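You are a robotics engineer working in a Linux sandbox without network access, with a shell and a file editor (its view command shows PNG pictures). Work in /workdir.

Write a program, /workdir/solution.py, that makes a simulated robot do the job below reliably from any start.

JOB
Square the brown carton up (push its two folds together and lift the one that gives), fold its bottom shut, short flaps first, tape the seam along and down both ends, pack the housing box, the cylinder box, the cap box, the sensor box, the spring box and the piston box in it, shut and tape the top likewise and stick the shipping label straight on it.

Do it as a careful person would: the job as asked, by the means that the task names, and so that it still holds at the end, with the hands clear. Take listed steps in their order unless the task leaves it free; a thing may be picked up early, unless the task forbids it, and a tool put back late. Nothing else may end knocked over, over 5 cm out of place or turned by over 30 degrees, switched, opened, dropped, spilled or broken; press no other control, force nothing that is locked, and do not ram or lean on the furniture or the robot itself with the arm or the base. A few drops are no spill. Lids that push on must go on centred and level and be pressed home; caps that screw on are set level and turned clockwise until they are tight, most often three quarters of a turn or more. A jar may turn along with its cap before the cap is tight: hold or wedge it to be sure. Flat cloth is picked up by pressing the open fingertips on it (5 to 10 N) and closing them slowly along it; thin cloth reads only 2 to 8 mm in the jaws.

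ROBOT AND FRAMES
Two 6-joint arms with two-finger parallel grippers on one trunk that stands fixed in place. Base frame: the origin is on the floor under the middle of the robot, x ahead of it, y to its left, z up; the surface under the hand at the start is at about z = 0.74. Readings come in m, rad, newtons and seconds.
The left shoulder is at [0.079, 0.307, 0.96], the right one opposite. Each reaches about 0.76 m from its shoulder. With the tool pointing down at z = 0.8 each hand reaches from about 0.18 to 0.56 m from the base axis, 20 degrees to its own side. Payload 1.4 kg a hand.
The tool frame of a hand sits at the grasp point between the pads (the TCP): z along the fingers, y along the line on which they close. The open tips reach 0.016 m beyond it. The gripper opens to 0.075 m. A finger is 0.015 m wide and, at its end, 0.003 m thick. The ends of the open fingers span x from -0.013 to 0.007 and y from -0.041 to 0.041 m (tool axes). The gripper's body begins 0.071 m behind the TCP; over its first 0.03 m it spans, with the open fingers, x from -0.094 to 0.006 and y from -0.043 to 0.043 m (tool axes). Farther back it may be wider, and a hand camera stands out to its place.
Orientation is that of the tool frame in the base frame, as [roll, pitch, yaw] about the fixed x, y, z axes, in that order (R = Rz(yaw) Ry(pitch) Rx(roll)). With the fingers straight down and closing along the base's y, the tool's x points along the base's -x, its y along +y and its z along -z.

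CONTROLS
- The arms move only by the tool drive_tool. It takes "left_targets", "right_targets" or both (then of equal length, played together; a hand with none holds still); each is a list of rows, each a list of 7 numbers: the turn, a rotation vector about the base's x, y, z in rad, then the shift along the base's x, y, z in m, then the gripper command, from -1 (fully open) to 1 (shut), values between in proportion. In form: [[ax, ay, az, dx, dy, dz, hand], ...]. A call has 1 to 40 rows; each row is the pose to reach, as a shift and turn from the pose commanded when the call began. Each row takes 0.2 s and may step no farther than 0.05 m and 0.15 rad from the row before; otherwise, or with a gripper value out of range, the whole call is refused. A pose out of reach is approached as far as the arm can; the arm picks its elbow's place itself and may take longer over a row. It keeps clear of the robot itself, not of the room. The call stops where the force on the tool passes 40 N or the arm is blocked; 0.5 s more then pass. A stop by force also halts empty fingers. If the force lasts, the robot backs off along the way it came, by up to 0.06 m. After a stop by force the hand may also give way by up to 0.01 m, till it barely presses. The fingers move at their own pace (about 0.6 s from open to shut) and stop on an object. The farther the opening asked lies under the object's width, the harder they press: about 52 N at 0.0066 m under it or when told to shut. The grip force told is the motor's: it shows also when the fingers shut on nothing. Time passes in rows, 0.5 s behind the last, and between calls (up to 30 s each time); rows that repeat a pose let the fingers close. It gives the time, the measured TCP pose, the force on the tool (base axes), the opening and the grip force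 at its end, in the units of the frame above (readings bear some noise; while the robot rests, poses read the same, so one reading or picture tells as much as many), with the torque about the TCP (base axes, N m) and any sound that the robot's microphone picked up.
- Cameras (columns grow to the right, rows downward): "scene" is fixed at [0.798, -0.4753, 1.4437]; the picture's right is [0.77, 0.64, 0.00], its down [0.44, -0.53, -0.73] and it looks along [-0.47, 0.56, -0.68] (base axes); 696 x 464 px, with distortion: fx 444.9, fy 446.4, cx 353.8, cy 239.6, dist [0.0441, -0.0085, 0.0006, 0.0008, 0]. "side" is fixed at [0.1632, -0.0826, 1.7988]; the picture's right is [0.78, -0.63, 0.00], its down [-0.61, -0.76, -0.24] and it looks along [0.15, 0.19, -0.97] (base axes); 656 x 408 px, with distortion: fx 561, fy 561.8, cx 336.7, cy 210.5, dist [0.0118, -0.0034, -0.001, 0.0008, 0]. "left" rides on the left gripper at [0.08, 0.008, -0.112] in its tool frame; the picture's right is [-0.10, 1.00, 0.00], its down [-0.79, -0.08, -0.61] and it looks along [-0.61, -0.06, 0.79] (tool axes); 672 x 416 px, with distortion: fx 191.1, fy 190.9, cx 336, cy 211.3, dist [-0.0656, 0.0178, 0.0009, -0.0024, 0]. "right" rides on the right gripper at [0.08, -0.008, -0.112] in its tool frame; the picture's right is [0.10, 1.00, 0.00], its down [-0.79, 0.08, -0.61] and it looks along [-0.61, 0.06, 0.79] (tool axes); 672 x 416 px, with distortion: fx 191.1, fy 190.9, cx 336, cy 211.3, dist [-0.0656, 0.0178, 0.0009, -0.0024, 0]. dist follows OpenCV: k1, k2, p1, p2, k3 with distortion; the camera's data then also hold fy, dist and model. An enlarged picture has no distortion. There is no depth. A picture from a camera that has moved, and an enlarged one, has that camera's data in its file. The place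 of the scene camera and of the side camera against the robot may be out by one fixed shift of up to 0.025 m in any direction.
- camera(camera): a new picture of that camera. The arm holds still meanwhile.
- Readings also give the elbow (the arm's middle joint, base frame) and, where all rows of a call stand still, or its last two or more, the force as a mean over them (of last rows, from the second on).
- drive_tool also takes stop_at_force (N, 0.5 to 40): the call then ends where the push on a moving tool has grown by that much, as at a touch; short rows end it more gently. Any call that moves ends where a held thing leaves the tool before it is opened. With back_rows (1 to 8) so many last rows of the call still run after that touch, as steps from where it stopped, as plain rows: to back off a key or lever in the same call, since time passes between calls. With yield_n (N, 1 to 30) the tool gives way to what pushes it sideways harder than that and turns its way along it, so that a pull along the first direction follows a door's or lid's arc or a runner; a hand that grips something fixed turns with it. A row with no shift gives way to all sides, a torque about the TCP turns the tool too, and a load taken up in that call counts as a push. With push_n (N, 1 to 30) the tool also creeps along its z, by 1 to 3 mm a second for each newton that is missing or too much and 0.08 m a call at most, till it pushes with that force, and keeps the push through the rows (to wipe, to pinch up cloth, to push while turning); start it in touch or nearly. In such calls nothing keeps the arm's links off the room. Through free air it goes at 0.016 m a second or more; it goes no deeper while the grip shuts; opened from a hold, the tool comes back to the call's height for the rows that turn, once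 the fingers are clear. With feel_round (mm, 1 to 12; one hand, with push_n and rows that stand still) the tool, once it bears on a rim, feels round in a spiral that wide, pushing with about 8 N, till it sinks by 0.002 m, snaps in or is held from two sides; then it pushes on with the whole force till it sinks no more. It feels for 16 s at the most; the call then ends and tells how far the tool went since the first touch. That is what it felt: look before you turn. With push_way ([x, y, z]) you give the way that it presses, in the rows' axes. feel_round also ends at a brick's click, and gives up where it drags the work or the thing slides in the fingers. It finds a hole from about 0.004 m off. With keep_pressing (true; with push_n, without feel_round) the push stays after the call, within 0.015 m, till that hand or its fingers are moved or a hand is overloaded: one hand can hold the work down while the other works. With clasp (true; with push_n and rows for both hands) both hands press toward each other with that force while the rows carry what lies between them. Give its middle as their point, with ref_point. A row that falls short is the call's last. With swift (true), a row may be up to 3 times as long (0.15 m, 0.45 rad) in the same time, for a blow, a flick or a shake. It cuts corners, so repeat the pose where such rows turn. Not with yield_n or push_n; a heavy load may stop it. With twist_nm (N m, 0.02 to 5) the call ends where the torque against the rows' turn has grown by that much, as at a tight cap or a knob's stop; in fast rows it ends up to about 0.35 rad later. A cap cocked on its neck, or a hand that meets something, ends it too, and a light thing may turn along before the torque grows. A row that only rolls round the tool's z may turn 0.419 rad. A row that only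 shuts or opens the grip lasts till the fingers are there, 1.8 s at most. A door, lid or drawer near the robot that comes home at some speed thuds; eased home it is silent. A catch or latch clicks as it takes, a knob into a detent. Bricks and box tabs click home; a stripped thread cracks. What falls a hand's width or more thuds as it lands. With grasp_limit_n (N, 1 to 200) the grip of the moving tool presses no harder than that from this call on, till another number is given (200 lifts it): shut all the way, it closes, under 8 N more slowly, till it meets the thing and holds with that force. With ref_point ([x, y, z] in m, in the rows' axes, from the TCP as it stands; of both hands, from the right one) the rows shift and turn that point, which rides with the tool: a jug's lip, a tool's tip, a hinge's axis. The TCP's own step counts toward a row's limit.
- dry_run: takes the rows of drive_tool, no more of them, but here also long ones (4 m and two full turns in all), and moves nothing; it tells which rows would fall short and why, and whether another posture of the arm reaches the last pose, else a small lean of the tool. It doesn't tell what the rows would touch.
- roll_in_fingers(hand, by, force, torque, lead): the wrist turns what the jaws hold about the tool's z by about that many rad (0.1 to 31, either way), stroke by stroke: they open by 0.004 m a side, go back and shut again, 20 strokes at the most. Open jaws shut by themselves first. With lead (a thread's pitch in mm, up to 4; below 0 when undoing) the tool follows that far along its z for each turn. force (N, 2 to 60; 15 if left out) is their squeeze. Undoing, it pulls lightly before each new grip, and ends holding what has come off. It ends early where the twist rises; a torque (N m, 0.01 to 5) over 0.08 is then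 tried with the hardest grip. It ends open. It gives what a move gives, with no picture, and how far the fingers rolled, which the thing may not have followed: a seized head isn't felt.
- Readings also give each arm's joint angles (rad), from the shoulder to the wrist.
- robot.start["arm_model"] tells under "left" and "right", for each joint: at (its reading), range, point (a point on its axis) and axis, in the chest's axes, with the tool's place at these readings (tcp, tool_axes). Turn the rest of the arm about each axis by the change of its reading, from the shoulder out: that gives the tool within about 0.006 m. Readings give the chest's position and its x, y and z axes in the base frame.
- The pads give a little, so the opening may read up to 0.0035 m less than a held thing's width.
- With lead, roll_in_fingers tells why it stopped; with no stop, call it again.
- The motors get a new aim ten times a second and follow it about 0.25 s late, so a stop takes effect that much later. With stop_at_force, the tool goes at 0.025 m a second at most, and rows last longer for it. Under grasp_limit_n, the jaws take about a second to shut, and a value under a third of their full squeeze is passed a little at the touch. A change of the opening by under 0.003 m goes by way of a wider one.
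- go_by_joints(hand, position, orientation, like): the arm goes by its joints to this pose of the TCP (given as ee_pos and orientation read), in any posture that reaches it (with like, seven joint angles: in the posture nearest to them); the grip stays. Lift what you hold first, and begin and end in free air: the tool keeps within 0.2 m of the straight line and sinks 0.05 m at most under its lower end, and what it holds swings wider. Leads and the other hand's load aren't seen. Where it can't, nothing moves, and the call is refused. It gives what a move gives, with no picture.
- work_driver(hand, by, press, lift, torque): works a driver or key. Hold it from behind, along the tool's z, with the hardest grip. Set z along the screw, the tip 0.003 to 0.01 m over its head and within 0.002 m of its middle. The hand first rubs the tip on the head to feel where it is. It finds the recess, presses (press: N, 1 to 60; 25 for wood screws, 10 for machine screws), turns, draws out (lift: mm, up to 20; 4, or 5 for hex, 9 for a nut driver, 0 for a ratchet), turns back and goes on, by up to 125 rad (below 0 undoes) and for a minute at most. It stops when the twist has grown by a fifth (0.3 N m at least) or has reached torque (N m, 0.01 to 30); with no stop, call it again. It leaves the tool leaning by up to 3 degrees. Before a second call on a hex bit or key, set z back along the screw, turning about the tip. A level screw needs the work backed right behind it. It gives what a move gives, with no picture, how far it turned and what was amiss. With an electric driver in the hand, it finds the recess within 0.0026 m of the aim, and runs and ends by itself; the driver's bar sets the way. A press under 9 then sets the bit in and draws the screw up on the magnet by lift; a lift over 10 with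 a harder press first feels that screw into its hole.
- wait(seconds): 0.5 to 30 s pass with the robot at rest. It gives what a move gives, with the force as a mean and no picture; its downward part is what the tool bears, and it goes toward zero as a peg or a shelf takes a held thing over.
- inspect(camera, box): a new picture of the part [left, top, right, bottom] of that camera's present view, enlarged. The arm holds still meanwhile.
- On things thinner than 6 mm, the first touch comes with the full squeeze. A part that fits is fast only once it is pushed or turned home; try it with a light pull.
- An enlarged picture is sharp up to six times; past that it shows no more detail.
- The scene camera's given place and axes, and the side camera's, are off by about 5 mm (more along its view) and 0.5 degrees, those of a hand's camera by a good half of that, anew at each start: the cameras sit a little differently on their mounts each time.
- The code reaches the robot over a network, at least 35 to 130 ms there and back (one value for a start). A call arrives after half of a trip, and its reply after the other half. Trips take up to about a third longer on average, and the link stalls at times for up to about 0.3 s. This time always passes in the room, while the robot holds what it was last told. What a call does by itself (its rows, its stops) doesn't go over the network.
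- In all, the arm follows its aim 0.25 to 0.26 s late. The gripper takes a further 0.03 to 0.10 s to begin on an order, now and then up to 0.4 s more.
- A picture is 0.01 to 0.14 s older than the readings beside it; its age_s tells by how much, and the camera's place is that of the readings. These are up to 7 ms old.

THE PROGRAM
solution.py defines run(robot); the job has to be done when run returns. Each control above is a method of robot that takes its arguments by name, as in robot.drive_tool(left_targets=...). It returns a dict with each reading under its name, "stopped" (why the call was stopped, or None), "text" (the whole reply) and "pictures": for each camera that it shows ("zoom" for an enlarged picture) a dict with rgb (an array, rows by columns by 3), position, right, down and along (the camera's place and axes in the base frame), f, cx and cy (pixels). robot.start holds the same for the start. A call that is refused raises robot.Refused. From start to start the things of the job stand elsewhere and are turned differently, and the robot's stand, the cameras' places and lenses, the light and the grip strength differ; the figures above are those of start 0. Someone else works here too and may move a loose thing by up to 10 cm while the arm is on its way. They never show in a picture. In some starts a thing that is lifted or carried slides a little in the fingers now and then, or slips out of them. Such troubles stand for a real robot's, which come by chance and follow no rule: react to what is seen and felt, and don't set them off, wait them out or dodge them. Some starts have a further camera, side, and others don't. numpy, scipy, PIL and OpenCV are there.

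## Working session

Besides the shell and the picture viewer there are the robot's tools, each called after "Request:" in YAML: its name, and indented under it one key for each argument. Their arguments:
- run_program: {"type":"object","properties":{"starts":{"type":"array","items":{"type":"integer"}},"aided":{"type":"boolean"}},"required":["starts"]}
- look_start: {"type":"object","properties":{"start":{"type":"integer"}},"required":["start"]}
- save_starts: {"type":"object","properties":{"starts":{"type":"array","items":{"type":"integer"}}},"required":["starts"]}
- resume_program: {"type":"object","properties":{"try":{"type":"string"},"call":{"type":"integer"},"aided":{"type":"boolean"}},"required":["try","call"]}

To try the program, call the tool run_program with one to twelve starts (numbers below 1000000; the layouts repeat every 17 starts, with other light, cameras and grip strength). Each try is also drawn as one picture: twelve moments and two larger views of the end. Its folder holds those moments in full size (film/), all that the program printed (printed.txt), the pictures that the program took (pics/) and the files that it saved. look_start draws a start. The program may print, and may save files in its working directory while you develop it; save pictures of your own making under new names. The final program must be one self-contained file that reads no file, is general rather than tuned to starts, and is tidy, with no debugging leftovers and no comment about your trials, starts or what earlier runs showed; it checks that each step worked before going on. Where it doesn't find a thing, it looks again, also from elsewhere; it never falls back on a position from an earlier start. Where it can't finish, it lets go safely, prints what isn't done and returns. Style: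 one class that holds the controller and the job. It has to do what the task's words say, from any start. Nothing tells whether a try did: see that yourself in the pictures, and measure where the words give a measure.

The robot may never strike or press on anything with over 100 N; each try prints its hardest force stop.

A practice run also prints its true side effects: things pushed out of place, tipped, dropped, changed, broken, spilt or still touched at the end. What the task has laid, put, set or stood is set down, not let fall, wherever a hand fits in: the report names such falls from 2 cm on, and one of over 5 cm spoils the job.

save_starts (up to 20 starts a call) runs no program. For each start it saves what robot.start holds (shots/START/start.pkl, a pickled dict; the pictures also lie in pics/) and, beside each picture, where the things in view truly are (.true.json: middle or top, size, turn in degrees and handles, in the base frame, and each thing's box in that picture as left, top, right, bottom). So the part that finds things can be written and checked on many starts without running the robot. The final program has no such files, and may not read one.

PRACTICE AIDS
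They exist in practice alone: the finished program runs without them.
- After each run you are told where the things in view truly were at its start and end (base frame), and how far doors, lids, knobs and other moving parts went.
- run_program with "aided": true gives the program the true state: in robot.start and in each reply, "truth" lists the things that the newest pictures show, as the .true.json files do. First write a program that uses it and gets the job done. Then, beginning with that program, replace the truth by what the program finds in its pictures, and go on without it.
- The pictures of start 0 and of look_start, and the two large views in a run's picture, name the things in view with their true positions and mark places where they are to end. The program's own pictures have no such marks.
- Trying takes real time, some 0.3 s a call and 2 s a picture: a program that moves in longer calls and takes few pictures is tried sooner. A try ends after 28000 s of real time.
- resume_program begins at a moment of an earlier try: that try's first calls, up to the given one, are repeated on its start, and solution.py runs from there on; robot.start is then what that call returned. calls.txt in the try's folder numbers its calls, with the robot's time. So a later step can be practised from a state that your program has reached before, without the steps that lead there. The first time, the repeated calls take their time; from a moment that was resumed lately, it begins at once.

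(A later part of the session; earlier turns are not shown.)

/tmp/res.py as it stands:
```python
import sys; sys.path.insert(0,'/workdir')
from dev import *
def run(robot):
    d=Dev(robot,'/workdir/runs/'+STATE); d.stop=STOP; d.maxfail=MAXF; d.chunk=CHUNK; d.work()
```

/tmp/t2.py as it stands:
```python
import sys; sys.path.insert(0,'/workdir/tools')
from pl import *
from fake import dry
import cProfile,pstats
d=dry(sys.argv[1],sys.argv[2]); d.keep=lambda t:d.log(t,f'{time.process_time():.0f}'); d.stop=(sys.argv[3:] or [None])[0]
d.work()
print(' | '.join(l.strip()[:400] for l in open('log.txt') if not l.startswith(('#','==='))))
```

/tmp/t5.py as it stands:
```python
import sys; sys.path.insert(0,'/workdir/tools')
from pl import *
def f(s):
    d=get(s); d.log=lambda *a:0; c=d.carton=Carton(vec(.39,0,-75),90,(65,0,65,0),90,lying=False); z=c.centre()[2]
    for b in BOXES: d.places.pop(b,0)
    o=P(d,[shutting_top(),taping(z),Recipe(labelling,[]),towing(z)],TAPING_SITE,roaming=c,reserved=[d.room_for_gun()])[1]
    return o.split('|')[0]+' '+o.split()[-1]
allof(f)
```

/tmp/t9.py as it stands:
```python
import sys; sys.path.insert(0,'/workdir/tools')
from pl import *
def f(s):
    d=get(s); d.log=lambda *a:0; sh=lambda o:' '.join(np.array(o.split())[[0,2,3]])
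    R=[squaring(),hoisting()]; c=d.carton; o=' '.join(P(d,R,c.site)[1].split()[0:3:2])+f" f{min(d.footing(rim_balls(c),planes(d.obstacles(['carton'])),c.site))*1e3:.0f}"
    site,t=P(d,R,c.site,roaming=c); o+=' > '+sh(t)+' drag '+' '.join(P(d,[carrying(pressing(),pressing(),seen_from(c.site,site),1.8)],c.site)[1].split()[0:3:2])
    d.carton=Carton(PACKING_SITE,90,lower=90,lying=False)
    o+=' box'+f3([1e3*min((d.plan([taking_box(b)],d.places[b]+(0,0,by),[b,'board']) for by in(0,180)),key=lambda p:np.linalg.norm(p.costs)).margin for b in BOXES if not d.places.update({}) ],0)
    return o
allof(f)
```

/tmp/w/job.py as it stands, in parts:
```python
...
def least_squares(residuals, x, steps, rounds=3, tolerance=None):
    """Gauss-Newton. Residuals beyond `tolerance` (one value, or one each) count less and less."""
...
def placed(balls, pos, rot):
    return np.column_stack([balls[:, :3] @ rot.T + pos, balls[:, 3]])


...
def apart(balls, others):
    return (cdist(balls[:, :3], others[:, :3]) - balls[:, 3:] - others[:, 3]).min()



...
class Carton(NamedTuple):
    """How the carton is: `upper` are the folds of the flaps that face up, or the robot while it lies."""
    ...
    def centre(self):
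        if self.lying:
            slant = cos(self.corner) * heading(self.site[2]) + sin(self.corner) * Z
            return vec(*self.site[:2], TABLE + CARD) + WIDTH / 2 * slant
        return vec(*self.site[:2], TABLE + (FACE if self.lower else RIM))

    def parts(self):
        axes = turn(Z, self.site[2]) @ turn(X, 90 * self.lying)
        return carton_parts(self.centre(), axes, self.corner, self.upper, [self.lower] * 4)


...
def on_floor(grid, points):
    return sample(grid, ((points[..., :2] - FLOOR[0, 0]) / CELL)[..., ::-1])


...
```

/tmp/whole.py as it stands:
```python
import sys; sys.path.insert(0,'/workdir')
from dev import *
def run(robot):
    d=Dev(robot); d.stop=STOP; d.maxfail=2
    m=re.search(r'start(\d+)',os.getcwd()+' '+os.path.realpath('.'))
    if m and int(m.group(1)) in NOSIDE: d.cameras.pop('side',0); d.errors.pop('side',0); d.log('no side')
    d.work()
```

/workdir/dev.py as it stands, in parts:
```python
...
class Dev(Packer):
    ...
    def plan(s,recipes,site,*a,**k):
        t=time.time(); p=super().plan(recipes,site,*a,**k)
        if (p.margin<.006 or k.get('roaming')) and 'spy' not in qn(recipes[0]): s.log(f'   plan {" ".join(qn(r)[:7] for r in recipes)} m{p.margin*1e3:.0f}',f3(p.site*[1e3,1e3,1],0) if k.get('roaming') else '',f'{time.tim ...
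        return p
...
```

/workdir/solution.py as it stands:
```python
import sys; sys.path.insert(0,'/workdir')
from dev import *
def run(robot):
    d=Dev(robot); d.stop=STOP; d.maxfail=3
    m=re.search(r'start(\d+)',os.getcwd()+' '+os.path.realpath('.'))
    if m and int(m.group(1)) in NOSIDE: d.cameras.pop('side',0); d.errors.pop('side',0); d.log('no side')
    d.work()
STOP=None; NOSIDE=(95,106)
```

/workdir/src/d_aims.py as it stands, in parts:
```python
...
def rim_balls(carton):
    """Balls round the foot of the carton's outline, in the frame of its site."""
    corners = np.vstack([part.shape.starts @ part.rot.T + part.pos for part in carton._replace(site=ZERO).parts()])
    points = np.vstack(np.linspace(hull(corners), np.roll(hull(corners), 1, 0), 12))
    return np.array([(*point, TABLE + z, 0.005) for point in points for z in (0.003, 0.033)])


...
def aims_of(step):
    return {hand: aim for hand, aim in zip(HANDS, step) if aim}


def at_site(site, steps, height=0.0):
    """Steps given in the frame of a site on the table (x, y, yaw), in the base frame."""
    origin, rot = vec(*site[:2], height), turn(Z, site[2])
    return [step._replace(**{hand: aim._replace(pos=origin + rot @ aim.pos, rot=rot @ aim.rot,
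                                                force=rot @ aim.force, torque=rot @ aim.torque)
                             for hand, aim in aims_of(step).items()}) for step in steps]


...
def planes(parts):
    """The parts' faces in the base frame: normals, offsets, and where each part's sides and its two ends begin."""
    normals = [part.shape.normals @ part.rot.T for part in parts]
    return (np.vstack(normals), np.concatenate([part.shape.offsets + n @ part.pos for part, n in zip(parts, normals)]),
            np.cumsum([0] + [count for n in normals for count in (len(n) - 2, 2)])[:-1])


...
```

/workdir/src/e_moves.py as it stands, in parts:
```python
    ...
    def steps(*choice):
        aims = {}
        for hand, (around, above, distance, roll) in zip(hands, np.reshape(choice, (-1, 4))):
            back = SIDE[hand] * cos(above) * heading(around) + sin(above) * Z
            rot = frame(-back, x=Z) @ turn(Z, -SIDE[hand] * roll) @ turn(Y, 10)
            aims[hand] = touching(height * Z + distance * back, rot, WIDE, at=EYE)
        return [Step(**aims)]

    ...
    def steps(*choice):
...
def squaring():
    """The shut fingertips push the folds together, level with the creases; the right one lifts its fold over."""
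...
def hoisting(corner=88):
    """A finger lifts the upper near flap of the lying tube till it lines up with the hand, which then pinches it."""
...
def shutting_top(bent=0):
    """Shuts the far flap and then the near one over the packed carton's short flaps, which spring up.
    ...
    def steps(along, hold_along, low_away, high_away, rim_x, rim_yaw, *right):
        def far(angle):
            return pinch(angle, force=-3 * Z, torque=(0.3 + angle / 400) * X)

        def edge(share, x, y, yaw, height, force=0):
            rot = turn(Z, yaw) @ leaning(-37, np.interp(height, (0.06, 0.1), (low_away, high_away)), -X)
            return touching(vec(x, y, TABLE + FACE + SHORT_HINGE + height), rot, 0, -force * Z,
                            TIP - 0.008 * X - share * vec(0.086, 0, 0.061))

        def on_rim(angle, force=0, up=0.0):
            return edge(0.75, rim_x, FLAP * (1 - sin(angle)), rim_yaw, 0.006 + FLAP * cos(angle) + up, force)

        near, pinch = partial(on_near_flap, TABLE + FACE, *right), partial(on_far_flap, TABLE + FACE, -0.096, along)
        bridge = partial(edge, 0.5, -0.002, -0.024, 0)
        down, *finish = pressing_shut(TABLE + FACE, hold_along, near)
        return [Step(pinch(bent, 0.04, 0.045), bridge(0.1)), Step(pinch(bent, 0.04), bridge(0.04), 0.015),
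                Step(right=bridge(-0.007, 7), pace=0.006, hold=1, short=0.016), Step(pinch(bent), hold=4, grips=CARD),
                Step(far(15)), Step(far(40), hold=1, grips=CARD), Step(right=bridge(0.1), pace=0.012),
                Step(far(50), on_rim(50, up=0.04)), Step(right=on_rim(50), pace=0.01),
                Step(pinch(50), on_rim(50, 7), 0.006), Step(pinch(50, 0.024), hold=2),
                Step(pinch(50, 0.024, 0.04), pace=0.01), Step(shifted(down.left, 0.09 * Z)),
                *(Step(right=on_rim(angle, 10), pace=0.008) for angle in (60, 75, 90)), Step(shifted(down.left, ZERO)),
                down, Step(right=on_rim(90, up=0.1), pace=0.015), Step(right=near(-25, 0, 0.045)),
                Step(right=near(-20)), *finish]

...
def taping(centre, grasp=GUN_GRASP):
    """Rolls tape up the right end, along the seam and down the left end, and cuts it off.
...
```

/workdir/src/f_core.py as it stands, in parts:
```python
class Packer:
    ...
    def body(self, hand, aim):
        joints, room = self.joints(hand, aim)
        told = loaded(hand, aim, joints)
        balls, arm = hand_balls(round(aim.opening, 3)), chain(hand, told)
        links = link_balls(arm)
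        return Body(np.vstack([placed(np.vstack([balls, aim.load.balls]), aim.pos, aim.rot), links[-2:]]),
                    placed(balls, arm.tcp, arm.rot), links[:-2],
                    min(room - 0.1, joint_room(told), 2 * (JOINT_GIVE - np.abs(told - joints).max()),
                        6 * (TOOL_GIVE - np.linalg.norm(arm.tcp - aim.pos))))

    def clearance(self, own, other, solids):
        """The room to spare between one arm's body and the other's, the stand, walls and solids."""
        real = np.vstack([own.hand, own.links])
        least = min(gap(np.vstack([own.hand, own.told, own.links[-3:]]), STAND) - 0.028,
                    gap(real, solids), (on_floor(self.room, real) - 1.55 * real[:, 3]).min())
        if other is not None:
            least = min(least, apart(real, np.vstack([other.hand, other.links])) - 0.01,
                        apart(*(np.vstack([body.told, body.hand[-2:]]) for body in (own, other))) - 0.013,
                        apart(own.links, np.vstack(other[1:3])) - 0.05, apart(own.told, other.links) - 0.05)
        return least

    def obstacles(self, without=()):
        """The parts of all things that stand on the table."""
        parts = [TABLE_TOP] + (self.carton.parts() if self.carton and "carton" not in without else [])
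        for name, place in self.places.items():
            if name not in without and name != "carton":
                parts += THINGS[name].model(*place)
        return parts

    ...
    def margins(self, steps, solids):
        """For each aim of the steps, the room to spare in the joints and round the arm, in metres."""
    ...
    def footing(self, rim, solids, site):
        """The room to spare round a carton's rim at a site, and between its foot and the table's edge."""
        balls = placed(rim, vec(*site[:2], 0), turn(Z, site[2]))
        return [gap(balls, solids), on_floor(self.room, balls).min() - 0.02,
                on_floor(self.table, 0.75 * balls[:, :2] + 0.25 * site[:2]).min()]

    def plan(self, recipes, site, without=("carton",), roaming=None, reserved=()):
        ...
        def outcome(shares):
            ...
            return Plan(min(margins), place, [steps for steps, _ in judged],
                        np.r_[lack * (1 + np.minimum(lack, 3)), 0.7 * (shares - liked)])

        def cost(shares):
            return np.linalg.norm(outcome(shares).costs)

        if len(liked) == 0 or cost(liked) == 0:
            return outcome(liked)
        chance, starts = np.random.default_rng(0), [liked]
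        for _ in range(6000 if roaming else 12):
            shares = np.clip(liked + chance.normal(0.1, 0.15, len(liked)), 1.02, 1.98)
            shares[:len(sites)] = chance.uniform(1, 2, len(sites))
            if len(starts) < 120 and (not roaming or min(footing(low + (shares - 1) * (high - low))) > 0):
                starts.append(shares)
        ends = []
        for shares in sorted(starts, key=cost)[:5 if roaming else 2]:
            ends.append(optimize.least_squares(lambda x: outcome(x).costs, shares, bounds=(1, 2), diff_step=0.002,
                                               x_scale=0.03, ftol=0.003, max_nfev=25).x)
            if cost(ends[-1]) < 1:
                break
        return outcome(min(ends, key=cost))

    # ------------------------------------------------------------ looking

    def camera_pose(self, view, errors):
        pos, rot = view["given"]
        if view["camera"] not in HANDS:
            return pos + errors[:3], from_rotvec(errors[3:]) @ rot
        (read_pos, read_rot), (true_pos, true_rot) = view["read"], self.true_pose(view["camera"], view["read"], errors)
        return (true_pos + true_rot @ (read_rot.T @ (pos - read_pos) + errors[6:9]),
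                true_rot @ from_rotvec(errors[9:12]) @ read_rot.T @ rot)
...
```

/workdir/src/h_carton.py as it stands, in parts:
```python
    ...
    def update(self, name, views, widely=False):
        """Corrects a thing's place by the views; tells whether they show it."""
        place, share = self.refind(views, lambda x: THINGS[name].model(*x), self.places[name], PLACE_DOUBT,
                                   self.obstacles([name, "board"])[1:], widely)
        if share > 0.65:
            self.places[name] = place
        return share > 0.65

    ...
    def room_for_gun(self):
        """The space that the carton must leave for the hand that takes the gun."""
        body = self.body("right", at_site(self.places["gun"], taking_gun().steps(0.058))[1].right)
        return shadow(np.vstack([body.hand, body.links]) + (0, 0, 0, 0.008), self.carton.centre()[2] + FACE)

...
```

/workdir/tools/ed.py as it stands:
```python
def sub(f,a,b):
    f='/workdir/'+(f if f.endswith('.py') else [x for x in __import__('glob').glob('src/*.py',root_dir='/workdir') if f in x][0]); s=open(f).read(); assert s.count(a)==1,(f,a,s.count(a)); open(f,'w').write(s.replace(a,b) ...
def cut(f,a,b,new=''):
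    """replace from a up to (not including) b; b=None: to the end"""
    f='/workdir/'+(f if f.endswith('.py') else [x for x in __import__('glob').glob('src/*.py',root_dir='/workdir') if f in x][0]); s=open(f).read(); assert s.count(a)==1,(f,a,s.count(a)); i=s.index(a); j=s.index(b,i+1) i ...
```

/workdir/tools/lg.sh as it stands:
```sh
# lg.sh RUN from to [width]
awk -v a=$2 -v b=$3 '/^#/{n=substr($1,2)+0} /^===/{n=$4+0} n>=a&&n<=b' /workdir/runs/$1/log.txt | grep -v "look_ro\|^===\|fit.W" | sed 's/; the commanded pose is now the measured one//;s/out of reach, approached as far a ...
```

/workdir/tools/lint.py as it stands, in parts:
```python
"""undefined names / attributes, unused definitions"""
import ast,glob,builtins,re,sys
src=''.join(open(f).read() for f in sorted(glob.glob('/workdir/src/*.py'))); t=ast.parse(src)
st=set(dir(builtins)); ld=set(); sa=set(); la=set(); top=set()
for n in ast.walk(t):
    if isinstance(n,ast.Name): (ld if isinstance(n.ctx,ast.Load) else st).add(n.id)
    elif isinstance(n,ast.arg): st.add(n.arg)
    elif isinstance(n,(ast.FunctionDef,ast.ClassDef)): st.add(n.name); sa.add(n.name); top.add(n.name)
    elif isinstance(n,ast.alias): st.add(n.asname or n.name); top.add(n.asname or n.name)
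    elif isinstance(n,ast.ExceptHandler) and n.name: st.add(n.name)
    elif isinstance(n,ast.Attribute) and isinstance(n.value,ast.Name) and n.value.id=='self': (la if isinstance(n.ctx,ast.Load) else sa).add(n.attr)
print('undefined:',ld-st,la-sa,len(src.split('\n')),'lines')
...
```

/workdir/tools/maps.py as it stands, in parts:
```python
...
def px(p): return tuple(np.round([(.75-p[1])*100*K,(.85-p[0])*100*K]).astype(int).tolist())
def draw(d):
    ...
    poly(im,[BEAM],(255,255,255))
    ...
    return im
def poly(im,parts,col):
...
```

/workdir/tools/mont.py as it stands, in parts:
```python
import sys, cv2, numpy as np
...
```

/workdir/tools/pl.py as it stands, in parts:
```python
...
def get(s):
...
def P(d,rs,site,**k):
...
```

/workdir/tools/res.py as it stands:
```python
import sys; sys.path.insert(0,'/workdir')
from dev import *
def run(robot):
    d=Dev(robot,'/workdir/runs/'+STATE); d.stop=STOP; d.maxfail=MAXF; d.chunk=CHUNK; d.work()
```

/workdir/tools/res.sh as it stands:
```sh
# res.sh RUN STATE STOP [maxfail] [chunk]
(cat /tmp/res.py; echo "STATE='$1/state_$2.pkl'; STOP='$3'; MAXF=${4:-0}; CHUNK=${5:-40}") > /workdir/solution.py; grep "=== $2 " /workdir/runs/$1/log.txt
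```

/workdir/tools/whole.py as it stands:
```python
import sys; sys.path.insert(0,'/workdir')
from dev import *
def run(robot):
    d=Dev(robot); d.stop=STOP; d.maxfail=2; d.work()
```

```bash
cd /workdir; sed -n 1187p <(cat src/*.py); cd /tmp/w; cat > /tmp/t10.py <<'E'
import sys; sys.path.insert(0,'/workdir/tools')
from pl import *
import maps; maps.K=6
d=get(13); d.log=lambda *a:0; R=[squaring(),hoisting()]; c=d.carton; sol=planes(d.obstacles(['carton'])); rim=rim_balls(c)
res=[]
for x in np.arange(.34,.58,.02):
  for psi in range(-130,-50,10):
    ys=[y for y in np.arange(-.1,.2,.01) if min(d.footing(rim,sol,vec(x,y,psi)))>.004]
    for y in ys[len(ys)//2::3][:2]:
        st=vec(x,y,psi); m=max(min(d.margins(at_site(st,squaring().steps(a,.006,l,l)),sol)) for a in(-.025,.02) for l in (5,25)); res.append((m,*st))
res.sort(reverse=True)
for m,*st in res[:6]: print(f'{m*1e3:.0f}',P(d,R,vec(*st))[1])
site,o=P(d,R,c.site,roaming=c); print(o)
im=draw(d); poly(im,c._replace(site=site).parts(),(255,255,0))
st=at_site(site,d.plan(R,site).steps[0])[2]
for h,a in aims_of(st).items():
    for b in d.body(h,a).hand:
        if b[2]-b[3]<TABLE+.05: cv2.circle(im,px(b),int(b[3]*600),(255,0,255))
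cv2.imwrite('/workdir/v/a.png',im[80:430,230:800])
E
python /tmp/t10.py
```

```text
    load = Load("", np.array([(x * (wide / 2 - 0.012), 0, z, 0.014) for x in (-1, 0, 1) for z in (0.016, tall - 0.014)]),
4 5 c1.5 1.0lc (0.36,0.07,-100) 6 9 11 15|-39 10 40 2s
0 3 c3.1 0.2lc (0.36,0.07,-90) -20 5 10 34|-10 8 40 2s
-0 8 c0.8 0.2rc (0.40,0.06,-100) -25 10 12 21|-11 22 35 1s
-1 2 c2.0 0.2rc (0.50,0.08,-100) -9 5 26 35|-10 15 28 3s
-3 -0 c3.1 0.2rc (0.44,0.07,-90) -16 10 13 31|-10 15 28 2s
-3 2 c2.6 0.2lc (0.40,0.08,-80) -15 5 16 35|-9 13 31 2s
-3 c5.6 0.2rc (0.39,0.08,-86) -1 10 7 7|-10 15 28 8s
```

View /workdir/v/a.png

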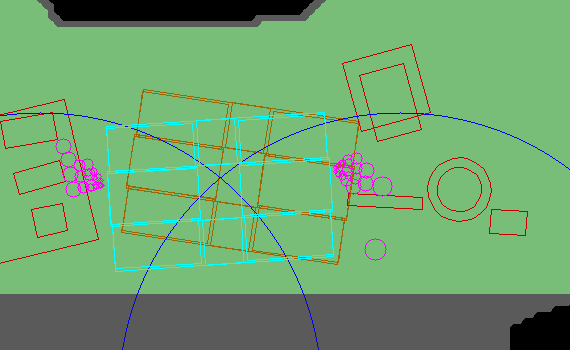

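```bash
cd /workdir; cat > /tmp/e.py <<'E'
import sys; sys.path.insert(0,'/workdir/tools')
from ed import *
sub('e_moves','''    load = Load("", np.array([(x * (wide / 2 - 0.012), 0, z, 0.014) for x in (-1, 0, 1) for z in (0.016, tall - 0.014)]),
                0, ZERO, BOX_SQUEEZE)''','''    balls = [(x * (wide / 2 - 0.012), 0, z, 0.014) for x in (-1, 0, 1) for z in (0.016, tall - 0.014)]
    load = Load("", np.array(balls), 0, ZERO, BOX_SQUEEZE)''')
cut('f_core','        ends = []\n        for shares in sorted(starts','    # ------------------------------------------------------------ looking','''        starts.sort(key=cost)
        found = starts[0]
        for index in range(7 if roaming else 2):
            nearby = np.clip(found + chance.normal(0, 0.02, (30, len(liked))) * spread, 1.02, 1.98)
            start = starts[index] if index < min(len(starts), 4) else min(nearby, key=cost)
            found = min(found, optimize.least_squares(lambda x: outcome(x).costs, start, bounds=(1, 2), diff_step=0.002,
                                                      x_scale=0.03 * spread, ftol=0.003, max_nfev=18).x, key=cost)
            if cost(found) < 1 + 0.25 * index:
                break
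        return outcome(found)

''')
sub('f_core','''        chance, starts = np.random.default_rng(0), [liked]
''','''        chance, starts = np.random.default_rng(0), [liked]
        spread = np.where(np.arange(len(liked)) < len(sites), 1, 6)
''')
E
python /tmp/e.py; cd /tmp/w; time python /tmp/t9.py 13 7 15 16 10 12;  time python /tmp/t5.py 0 10 12 13 16 4
```

```text
13 -1 0.2rc f-7 > 4 0.2rc (0.39,0.08,-84) drag 27 0.2lc box[14 24 12 12 12 14]
7 11 0.2rc f2 > 8 1.6lj (0.42,-0.11,-99) drag 15 0.0lj box[14 22 13 -5 11 -14]
15 -83 0.0rj f11 > 7 0.2lc (0.41,-0.09,-85) drag 12 0.0rj box[-8 12 0 12 10 12]
16 1 1.1lc f18 > 8 0.2lc (0.39,0.17,-82) drag 17 0.8rc box[-3 -16 13 7 11 11]
10 -6 1.1lc f18 > 11 1.0lc (0.41,0.15,-86) drag 27 0.2lc box[14 16 -5 12 -4 6]
12 -21 0.14lc f18 > 12 1.0lc (0.41,0.13,-86) drag 27 0.2lc box[3 12 12 12 12 14]
0 -4 c6.1 2.8rj (0.44,-0.09,-44) 69 29 9 21 90 -49 9 -34 32 -93 39s
10 -4 c5.9 1.24rc (0.44,-0.09,-43) 67 31 11 21 90 -52 19 -30 36 -79 43s
12 -2 c4.6 0.1rj (0.45,-0.01,-34) 69 33 13 26 90 -48 -3 -29 29 -90 42s
13 1 c3.7 0.1rj (0.45,-0.01,-34) 69 33 12 25 90 -47 7 -29 32 -89 40s
16 -15 c9.7 1.24rc (0.43,-0.07,-42) 68 34 11 17 90 -43 7 -28 31 -90 32s
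4 4 c3.1 1.24rc (0.44,-0.12,-49) 70 27 -4 12 90 -46 4 -34 29 -109 40s
real	0m26.047s
user	0m46.127s
sys	0m0.082s

real	2m3.150s
user	3m53.150s
sys	0m0.353s
```

```bash
cd /tmp/w; cat >> /workdir/tools/pl.py <<'E'
def detail(d,r,site,lim=.006,without=('carton',)):
    st=at_site(site,d.plan([r],site,without).steps[0]); sol=planes(d.obstacles(without)); B={}
    for i,s in enumerate(st):
        B.update({h:d.body(h,a) for h,a in aims_of(s).items()})
        for h,a in aims_of(s).items():
            b=B[h]; o=B.get(OTHER[h]); real=np.vstack([b.hand,b.links]); n=len(b.told)
            if min(b.room*.1,d.clearance(b,o,sol))>lim: continue
            G={'j':b.room*.1,'sol':gap(real,sol),'room':(on_floor(d.room,real)-1.55*real[:,3]).min()}
            for nm,S in(('beam',STAND),('pole',planes([POLE]))):
                for k,X_ in dict(f=b.hand[:n-7],w=b.hand[n-7:n-4],c=b.hand[n-4:n],load=b.hand[n:-2],m=b.hand[-2:],tf=b.told[:-7],tw=b.told[-7:-4],tc=b.told[-4:],l=b.links[-3:]).items():
                    if len(X_): G[nm+'-'+k]=gap(X_,S)-.028
            if o: G.update(real=apart(real,np.vstack([o.hand,o.links]))-.01,told=apart(*(np.vstack([q.told,q.hand[-2:]]) for q in(b,o)))-.013,ll=apart(b.links,o.links)-.05,lt=apart(b.links,o.told)-.05,tl=apart(b.told,o.links)-.05)
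            print(i,h[0],' '.join(f'{k}:{v*1e3:.0f}' for k,v in G.items() if v<lim))
E
cat > /tmp/t11.py <<'E'
import sys; sys.path.insert(0,'/workdir/tools')
from pl import *
d=get(16); d.log=lambda *a:0; site=vec(.43,-.07,-42); c=d.carton=Carton(site,90,(65,0,65,0),90,lying=False); z=c.centre()[2]
for b in BOXES: d.places.pop(b,0)
print(f3(d.footing(rim_balls(c),planes(d.obstacles(['carton'])+[d.room_for_gun()]),site)))
for r in (shutting_top(),taping(z),Recipe(labelling,[])): print(P(d,[r],site)[1]); detail(d,r,site)
E
python /tmp/t11.py
```

```text
[0.008 -0.005 0.039]
1 c3.5 0.8rc (0.43,-0.07,-42) 69 34 13 19 90 -45 2 -27 34 -85 4s
1 r room:6
8 r room:1
9 r room:5
12 l real:5
13 r real:4
16 l told:5
22 l j:5
23 l j:6
-13 c6.4 0.24rc (0.43,-0.07,-42) -84 34 6 -36 22 38 -53 185 3s
24 r beam-f:-3 beam-c:-13
1 c1.8 0.8rj (0.43,-0.07,-42)  0s
8 r j:1
```

```bash
cd /workdir; cat > /tmp/e.py <<'E'
import sys; sys.path.insert(0,'/workdir/tools')
from ed import *
cut('f_core','        real = np.vstack([own.hand, own.links])','    def obstacles','''        real = np.vstack([own.hand, own.links])
        least = min(gap(np.vstack([own.told, own.links[-3:]]), STAND) - 0.028, gap(own.hand, STAND) - 0.012,
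                    gap(real, solids), (on_floor(self.room, real) - 1.55 * real[:, 3]).min())
        if other is not None:
            least = min(least, apart(real, np.vstack([other.hand, other.links])) - 0.01,
                        apart(own.told, other.told) - 0.013, apart(own.told[:-2], other.links) - 0.05,
                        apart(own.links, np.vstack([other.told[:-2], other.links])) - 0.05)
        return least

''')
sub('f_core','placed(balls, arm.tcp, arm.rot), links[:-2],','np.vstack([placed(balls, arm.tcp, arm.rot), links[-2:]]), links[:-2],')
sub('tools/pl.py','n=len(b.told)','n=len(b.told)-2')
sub('tools/pl.py','tf=b.told[:-7],tw=b.told[-7:-4],tc=b.told[-4:]','tf=b.told[:-9],tw=b.told[-9:-6],tc=b.told[-6:-2]')
sub('tools/pl.py',"gap(X_,S)-.028","gap(X_,S)-(.028 if k in('tf','tw','tc','l','m') else .012)")
E
python /tmp/e.py; python tools/lint.py x; sh tools/res.sh 092_start101 tuck_top none 3 12; grep -c . runs/092_start101/calls.txt
```

```text
undefined: set() {'lower', 'lying', 'upper', 'site', 'corner'} 2159 lines
unused: ['__init__']
long: []
=== tuck_top call 378 t=1113 real=1582 cpu=148
419
```

Request:
resume_program:
  try: "092_start101"
  call: 378
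  aided: true

```text
start 101: the program ran to its end; ended at 1532 s after 154 calls; force stops 0; side effects: pk pistons broken; picture: runs/093_start101/film.png
truly, at the start (base frame, m): brown carton middle [0.367, 0.103, 0.742], turned -93.0 degrees; housing box middle [0.218, 0.363, 0.763], turned 96.0 degrees; brown carton inside top [0.328, 0.105, 0.818], turned -93.0 degrees; cylinder box middle [0.209, 0.492, 0.765], turned 91.0 degrees; cap box middle [0.298, 0.369, 0.766], turned 93.0 degrees; sensor box middle [0.288, 0.498, 0.761], turned 97.0 degrees; spring box middle [0.371, 0.374, 0.762], turned 98.0 degrees; piston box middle [0.361, 0.504, 0.763], turned 92.0 degrees; shipping label middle [0.454, -0.276, 0.815], turned -110.0 degrees; brown carton back bottom flap middle [0.275, -0.042, 0.751], turned to 0.0 degrees (shut 90.0, open 0.0); brown carton front bottom flap middle [0.284, 0.107, 0.742], turned to 0.0 degrees (shut 90.0, open 0.0); brown carton back wall middle [0.359, -0.047, 0.751], turned to 178.0 degrees (shut 90.0, open 0.0); brown carton left bottom flap middle [0.289, 0.142, 0.748], turned to 0.0 degrees (shut 90.0, open 0.0); brown carton right wall middle [0.357, -0.082, 0.744], turned to 2.0 degrees (shut 90.0, open 0.0); brown carton left wall middle [0.369, 0.138, 0.748], turned to 2.0 degrees (shut 90.0, open 0.0); order board middle [0.298, 0.437, 0.744], turned 94.0 degrees
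truly, at the end (base frame, m): brown carton middle [0.476, -0.018, 0.787], turned -40.0 degrees; housing box middle [0.487, -0.092, 0.762], turned -46.0 degrees; cylinder box middle [0.448, -0.137, 0.764], turned -43.0 degrees; cap box middle [0.378, -0.075, 0.765], turned 140.0 degrees; spring box middle [0.406, -0.097, 0.796], turned 139.0 degrees; shipping label middle [0.4, -0.104, 0.835], turned -131.0 degrees; red tape gun middle [0.278, -0.401, 0.769], turned -93.0 degrees; order board middle [0.298, 0.437, 0.744], turned 94.0 degrees; label feeder middle [0.479, -0.285, 0.777], turned -110.0 degrees; brown carton back wall middle [0.377, -0.135, 0.787], turned to 90.3 degrees (shut 90.0, open 0.0); brown carton back top flap middle [0.402, -0.106, 0.833], turned to 90.2 degrees (shut 90.0, open 0.0); hose plug middle [0.498, 0.442, 0.746], turned 90.0 degrees; hose plug middle [0.498, -0.472, 0.746], turned -90.0 degrees; brown carton right top flap middle [0.483, -0.124, 0.829], turned to 89.9 degrees (shut 90.0, open 0.0); hose plug middle [0.498, 0.478, 0.746], turned -90.0 degrees; hose plug middle [0.498, -0.508, 0.746], turned 90.0 degrees
truly, parts that move: brown carton back bottom flap turns from 90 (shut) to 0 (open) degrees: 0 at the start, -1.2 to 91.1 on the way, 90 at the end; brown carton front bottom flap turns from 90 (shut) to 0 (open) degrees: 0 at the start, 0 to 91 on the way, 90 at the end; brown carton back wall turns from 90 (shut) to 0 (open) degrees: 178 at the start, 53 to 178 on the way, 90.3 at the end; brown carton left bottom flap turns from 90 (shut) to 0 (open) degrees: 0 at the start, -0.6 to 172 on the way, 89.7 at the end; brown carton right wall turns from 90 (shut) to 0 (open) degrees: 2 at the start, 2 to 127 on the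 way, 89.7 at the end; brown carton left wall turns from 90 (shut) to 0 (open) degrees: 2 at the start, 2 to 91.5 on the way, 89.7 at the end; brown carton back top flap turns from 90 (shut) to 0 (open) degrees: 0 at the start, -6.6 to 90.3 on the way, 90.2 at the end; brown carton right top flap turns from 90 (shut) to 0 (open) degrees: -0 at the start, -0 to 125.6 on the way, 89.9 at the end
```

```bash
cd /workdir; grep -v "^   fit" runs/093*/log.txt | cut -c1-170 | head -90
```

```text
   plan shuttin taping. labelli towing. m-5 [421 -71 -40] 52s
#385 perform Le[-1 2 -4] op2.7 
#386 perform Le[-7 -8 -4]F[-6 7 -2] op2.7 carton[478 -23 787 -42 90]
#387 perform Le[-1 -4 1] 
#388 perform L 
#402 perform L Re[-1 -2 -5] ltf=86
#403 perform L Re[-1 -2 -8] ltf=108 ktf=-2
#404 perform Le[-1 1 -3] op2.6 Re[-1 -2 -8]F[1 0 5] 
#405 perform Le[0 3 -3]F[-1 1 5] op2.9 Re[0 -3 -8]F[0 0 5] carton[481 -19 787 -41 90] ktf=-7 ftf=39 !! the right forearm leant on something, up to 7 N
#406 perform L op2.9 RF[4 0 0] ltf=86 ftf=41 ktf=-2 rtf=86
#407 perform Le[0 3 -3] op2.9 Re[-2 -1 -4] cylinder[449 -140 764 -44 0] ftf=50
#408 perform LF[2 2 -5] Re[-5 -2 -10] carton[480 -22 787 -41 90]
#409 perform L Re[-5 -2 -10] 
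#410 perform L Re[-8 -4 -15] ftf=64 rtf=88 ltf=88 rbf=90
#411 perform Le[-3 1 -5] Re[-4 3 -5]F[0 1 8] ltf=90 ftf=89 rtf=90
#412 perform Le[-8 4 -12]F[2 -2 16] Re[-5 2 -13] 
#413 perform Le[-8 4 -12]F[2 -2 16] Re[-13 -4 -19] 
#414 perform Le[-8 4 -12]F[2 -2 17] RF[6 0 0] housing[489 -95 762 -47 0]
#415 perform Le[-8 4 -12]F[2 -2 16] RF[7 0 1] 
#416 perform Le[-10 0 -11]F[2 0 17] Re[10 3 0]F[-11 -4 0] ktf=20
#417 perform Le[-9 1 -11]F[0 0 16] Re[8 2 -4]F[-5 -4 5] ktf=47
#418 perform Le[-8 4 -11]F[1 -3 16] Re[10 1 -2]F[3 1 9] ktf=90
#419 perform Le[-7 2 -9]F[-1 0 12] Re[10 1 -2]F[1 2 12] 
#420 perform Le[-8 3 -10]F[1 -2 14] Re[9 1 -2]F[2 2 12] 
#421 perform Le[-8 3 -10]F[0 0 16] R 
#431 take R op22.0 gun[274 -404 771 -95 3]
#432 take R op22.0 
#433 take RF[0 1 -5] op21.9 gun[276 -404 839 -94 3]
   plan taping. m-9  2s
#434 tape RF[-4 0 -7] op21.9 gun[559 -201 1005 -63 86]
   grasp [-1 0 3] [0 4 0]
   plan taping. m-7  3s
#438 tape R op21.9 Le[-8 3 -10]F[1 -2 15] gun[565 -204 920 -31 90]
#439 tape Re[-10 7 0]F[6 -4 -5] op21.9 Le[-6 1 -9]F[0 -1 13] carton[478 -18 787 -41 90] gun[552 -196 918 -18 90] !! heard: rip
#440 tape Re[-10 8 -1]F[3 -3 -7] op21.9 Le[-7 2 -9]F[1 0 15] carton[475 -15 787 -41 90] gun[550 -192 943 -32 90] !! heard: rip, snap, rip
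#441 tape Re[-10 9 -1]F[5 -3 -6] op21.9 Le[-7 2 -9]F[1 -1 15] gun[550 -192 953 -27 90]
#442 tape Re[-11 8 -1]F[4 -3 -6] op21.9 
#443 tape Re[-5 6 1]F[0 0 -6] op21.9 Le[-8 2 -10]F[2 -2 14] gun[550 -191 974 -21 91]
#444 tape Re[-6 2 1] op21.9 Le[-8 2 -10]F[1 -3 15] gun[535 -181 989 -28 90] !! heard: rip
#445 tape Re[9 -5 5]F[3 -2 5] op21.9 Le[-8 2 -10]F[2 -2 14] gun[519 -162 994 -31 91]
#446 tape Re[11 -6 4]F[3 1 6] op21.9 Le[-8 2 -10]F[2 -2 15] gun[505 -150 995 -33 91] !! heard: rip
#447 tape Re[10 -8 3]F[5 0 7] op21.9 Le[-8 2 -10]F[2 -2 14] gun[477 -124 996 -36 91] !! heard: rip
#448 tape Re[9 -8 2]F[1 -2 6] op21.9 gun[468 -117 996 -36 91] !! heard: rip
#449 tape Re[10 -9 2]F[2 0 6] op21.9 
#450 tape Re[10 -9 2]F[1 -1 7] op21.9 Le[-1 1 -3] 
#451 tape Re[10 -9 2]F[1 -1 6] op21.9 Le[-5 4 -13]F[5 -1 0] 
#452 tape Re[6 -6 2]F[2 0 7] op21.9 Le[-9 6 -5]F[-1 3 18] gun[457 -109 996 -36 91]
#453 tape Re[7 -7 3]F[1 1 7] op21.9 Le[-9 6 -5]F[0 1 16] gun[441 -95 997 -35 91] !! heard: rip
#454 tape Re[5 -7 2]F[2 0 7] op21.9 Le[-9 6 -5]F[0 2 17] gun[392 -55 994 -35 90] !! heard: rip, rip
#455 tape Re[5 -9 1]F[0 -4 6] op21.9 Le[-9 6 -5]F[0 0 17] gun[344 -16 987 -36 90] !! heard: rip, rip
#456 tape Re[2 -8 0]F[1 -1 6] op21.9 Le[-4 3 -7] gun[316 7 981 -36 89] !! heard: rip
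#457 tape Re[2 -8 0]F[1 -1 7] op21.9 L 
#458 tape Re[2 -7 1] op21.9 Le[-4 5 -5]F[-1 2 17] gun[303 18 980 -36 89] !! heard: rip
#459 tape Re[-3 6 -2] op21.9 Le[-4 5 -5]F[-1 1 17] gun[270 51 948 -33 90] !! heard: rip
#460 tape Re[-4 6 -4] op21.9 Le[-4 5 -5]F[0 1 17]  !! heard: rip
#461 tape Re[-4 7 -4]F[-2 4 -4] op21.9 gun[270 50 951 -33 91]
#462 tape Re[-4 7 -4]F[-2 7 -6] op21.9 
#463 tape Re[-2 2 -4]F[-6 4 -3] op21.9 Le[-6 5 -5]F[2 0 16] gun[269 51 947 -33 91]
#464 tape Le[-10 7 -5]F[1 2 16] Re[-3 1 -5]F[-5 7 -8] op21.9 
#465 tape Le[-12 7 -4]F[0 2 16] Re[-3 -1 -6]F[-5 5 -6] op21.9 
#466 tape Le[-14 7 -4]F[0 2 17] Re[-2 -4 -6]F[-6 4 -5] op21.9 carton[477 -18 787 -40 90]
#467 tape RF[-6 7 -4] op21.9 Le[-13 7 -4]F[1 2 17] gun[281 40 911 -33 91] !! heard: rip, snap, rip, snap
#468 tape Re[4 3 5] op21.9 Le[-9 5 -4]F[3 -2 14] gun[309 25 932 -32 91]
#469 tape Re[0 3 0]F[-1 -4 -7] op21.9 Le[-3 2 -4]F[3 -2 12] gun[296 35 1014 -33 91]
#470 tape Re[-1 4 0]F[0 1 -5] op21.9 Le[-2 5 -14]F[1 -1 4] gun[297 35 1029 -33 91]
#471 tape Re[-1 4 0] op21.9 L 
#473 approac Re[-3 1 -3]F[1 1 -5] op21.9 gun[273 -403 837 -99 3]
   grasp [-2 0 0] [0 1 0]
#477 put_gun RF[-2 0 -6] op21.9 gun[276 -401 837 -99 2]
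#478 put_gun RF[-1 0 6] op21.9 gun[275 -401 770 -99 1]
#479 put_gun RF[-1 0 4] op21.9 
#480 put_gun R gun[278 -401 769 -93 0]
   tape [36 37 40 64 62 64 59 57 44 42 42] min36
=== seal-top call 487 t=1406 real=379 cpu=73
#494 take R 
#495 take R label[438 -272 838 -109 23]
#496 take R label[405 -258 893 -110 47]
#497 approac RF[-1 -5 -1] label[416 -118 908 -130 48]
#501 lay_lab RF[-2 -8 0] label[413 -116 883 -131 47]
#502 lay_lab R label[415 -113 884 -131 47]
#503 lay_lab R label[415 -112 881 -131 48]
#504 lay_lab R 
#505 lay_lab R label[408 -109 857 -131 23]
#506 lay_lab R label[401 -104 839 -131 0]
#507 lay_lab R label[400 -104 836 -131 0]
=== lay_label call 507 t=1458 real=425 cpu=73
#516 press_l R 
#517 press_l R 
#518 press_l R 
#519 press_l RF[-2 -2 10] 
```

```bash
cd /workdir; for s in 85 88 95 97 98 101 106; do echo $s $(grep " tape " runs/092_start$s/log.txt | grep heard | sed -E 's/ tape.*heard://; s/rip,? ?/r/g; s/snap,? ?/S/g; s/ //g' | tr '\n' ' '); done; tail -3 runs/093*/log.txt; sh tools/lg.sh 092_start88 384 393 170; python tools/mont.py v/a.png 1 1 runs/093_start101/end.png runs/093_start101/tape*.png
```

```text
85 #198r #199r #201rrr #202r #204r #205r #206rrrr #207r #210r #211r #214rS
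88 #149r #151r #153rrr #154r #157r #158rrrrrr #159r #161r #165rS #390rrSr #391rrr #392r #399r #399r #399r #399r #399r #400rrrrr #401r #405r #409rSrS
95 #141r #144rr #145r #149rrrrrrr #150r #152r #156rS #362rrSrr #363rr #364rr #367r #367r #368rrrrr #369r #371r #375rSrS
97 #149r #151r #152rr #153r #157rrrrrr #158r #160r #164rS
98 #234r #235rrr #236r #240rrrrrrr #241r #243r #247rS
101 #169r #170rrrr #171r #174r #175rrrrrr #176r #178r #181rS
106 #169r #171rrr #172rr #211rr #212rr #213rr
=== press_label call 529 t=1524 real=479 cpu=77
=== park-left-right call 530 t=1532 real=483 cpu=77
END []
#386 tape Re[-4 1 -2] op21.6 Le[-15 18 -8]F[0 -1 18] gun[603 -220 920 28 93]
#387 tape Re[-3 0 0]F[-2 0 -4] op21.6 gun[608 -222 924 29 94]
#388 tape R op21.6 
#389 tape R op21.6 gun[607 -221 921 31 94]
#390 tape Re[-7 5 -1]F[4 -5 -9] op21.6 Le[-14 16 -8]F[0 2 17] gun[592 -210 957 20 94] !! heard: rip, rip, snap, rip
#391 tape Re[10 -8 1]F[6 -2 6] op21.6 Le[-15 16 -8]F[1 0 17] gun[538 -162 995 -19 94] !! heard: rip, rip, rip
#392 tape Re[6 -9 -1]F[3 -1 5] op21.6 Le[-15 16 -8]F[0 0 16] gun[511 -140 996 -25 94] !! heard: rip
#393 tape Re[7 -11 -1] op21.6 gun[507 -134 996 -26 94]
```

View /workdir/v/a.png

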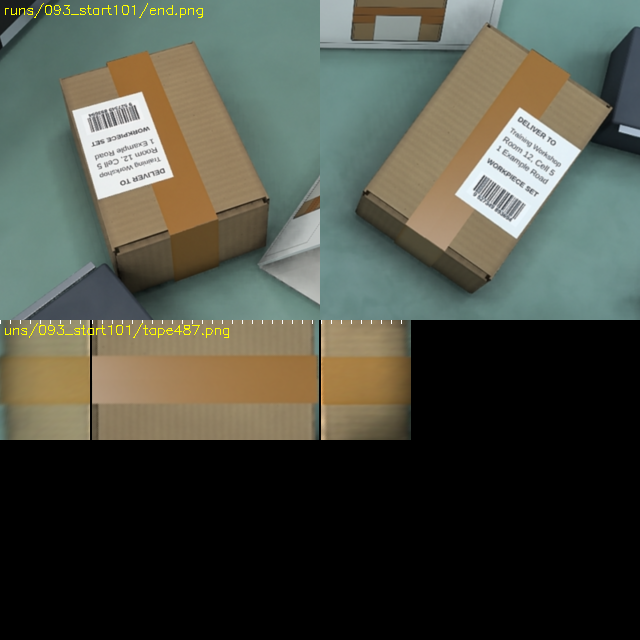

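```bash
cd /workdir; python - <<'E'
import cv2,glob,numpy as np
ims=[cv2.imread(sorted(glob.glob(f'runs/092_start{s}/tape*.png'))[0]) for s in (85,88,97,98,101)]
ims=[cv2.resize(np.hstack([i[:70,:92],i[:70,-92:]]),None,fx=2,fy=2,interpolation=cv2.INTER_NEAREST) for i in ims]
im=cv2.imread('runs/092_start101/pics/000_side.png'); print(im.shape)
cv2.imwrite('v/a.png',np.vstack([np.hstack(ims[:3]),np.hstack(ims[3:]+[0*ims[0]])]))
E
ls v | head -30
```

```text
(408, 656, 3)
a.png
b.png
c.png
cal.pkl
```

View /workdir/v/a.png

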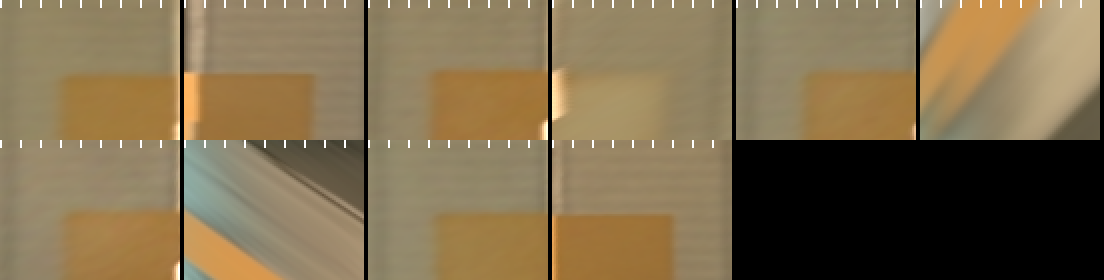

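```bash
cd /workdir; cat > /tmp/e.py <<'E'
import sys; sys.path.insert(0,'/workdir/tools')
from ed import *
sub('e_moves','partial(edge, 0.5, -0.002, -0.024, 0)','partial(edge, 0.5, -0.002, 0.05 * sin(low_away) - 0.027, 0)')
E
python /tmp/e.py; python tools/lint.py x; cd /tmp/w; timeout 500 python /tmp/t2.py 085_start73 survey 2>&1 | grep -v "^#\|fit" | cut -c1-140 | tail -32; cd /workdir; (cat /tmp/whole.py | sed 's/maxfail=2/maxfail=7/'; echo "STOP=None; NOSIDE=(107,116)") > solution.py; cp -r src /tmp/src_094
```

```text
undefined: set() {'lower', 'corner', 'lying', 'upper', 'site'} 2159 lines
unused: ['__init__']
long: []
Trouble: the carton did not open
touch left -21.7 | touch right -19.3 | FAIL square_up RuntimeError('the carton did not open') square_up:1879 | fail50 3 | recover55 3 | plan
```

```bash
cd /tmp/w; timeout 500 python /tmp/t2.py 085_start73 survey 2>&1 | tail -3 | cut -c100-2600
```

```text
e_up:1879 | fail50 3 | recover55 3 | plan tucking pinchin danglin m12 [417 64 -85] 4s | stand_up 8 | plan tucking pinchin towing. m12 [414 62 -85] 4s | tuck_bottom 14 | plan shuttin taping. rolling rolling towing. m8 [413 -91 -48] 20s | seal-bottom 42 | lay_down 42 | turn_upright 43 | plan stowing stowing stowing stowing stowing stowing towing. m15 [410 0 -40] 0s | plan taking_ m-5  0s | pack-housing 44 | pack-cylinder 44 | pack-cap 45 | pack-sensor 45 | pack-spring 45 | pack-piston 46 | plan tucking towing. m12 [369 34 -84] 3s | tuck_top 49 | plan shuttin taping. labelli towing. m5 [434 -95 -43] 45s | plan shuttin m5  3s | plan taping. m5  2s | plan taping. m5  2s | seal-top 104 | lay_label 105 | press_label 105 | park-left-right 105 | END []
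```

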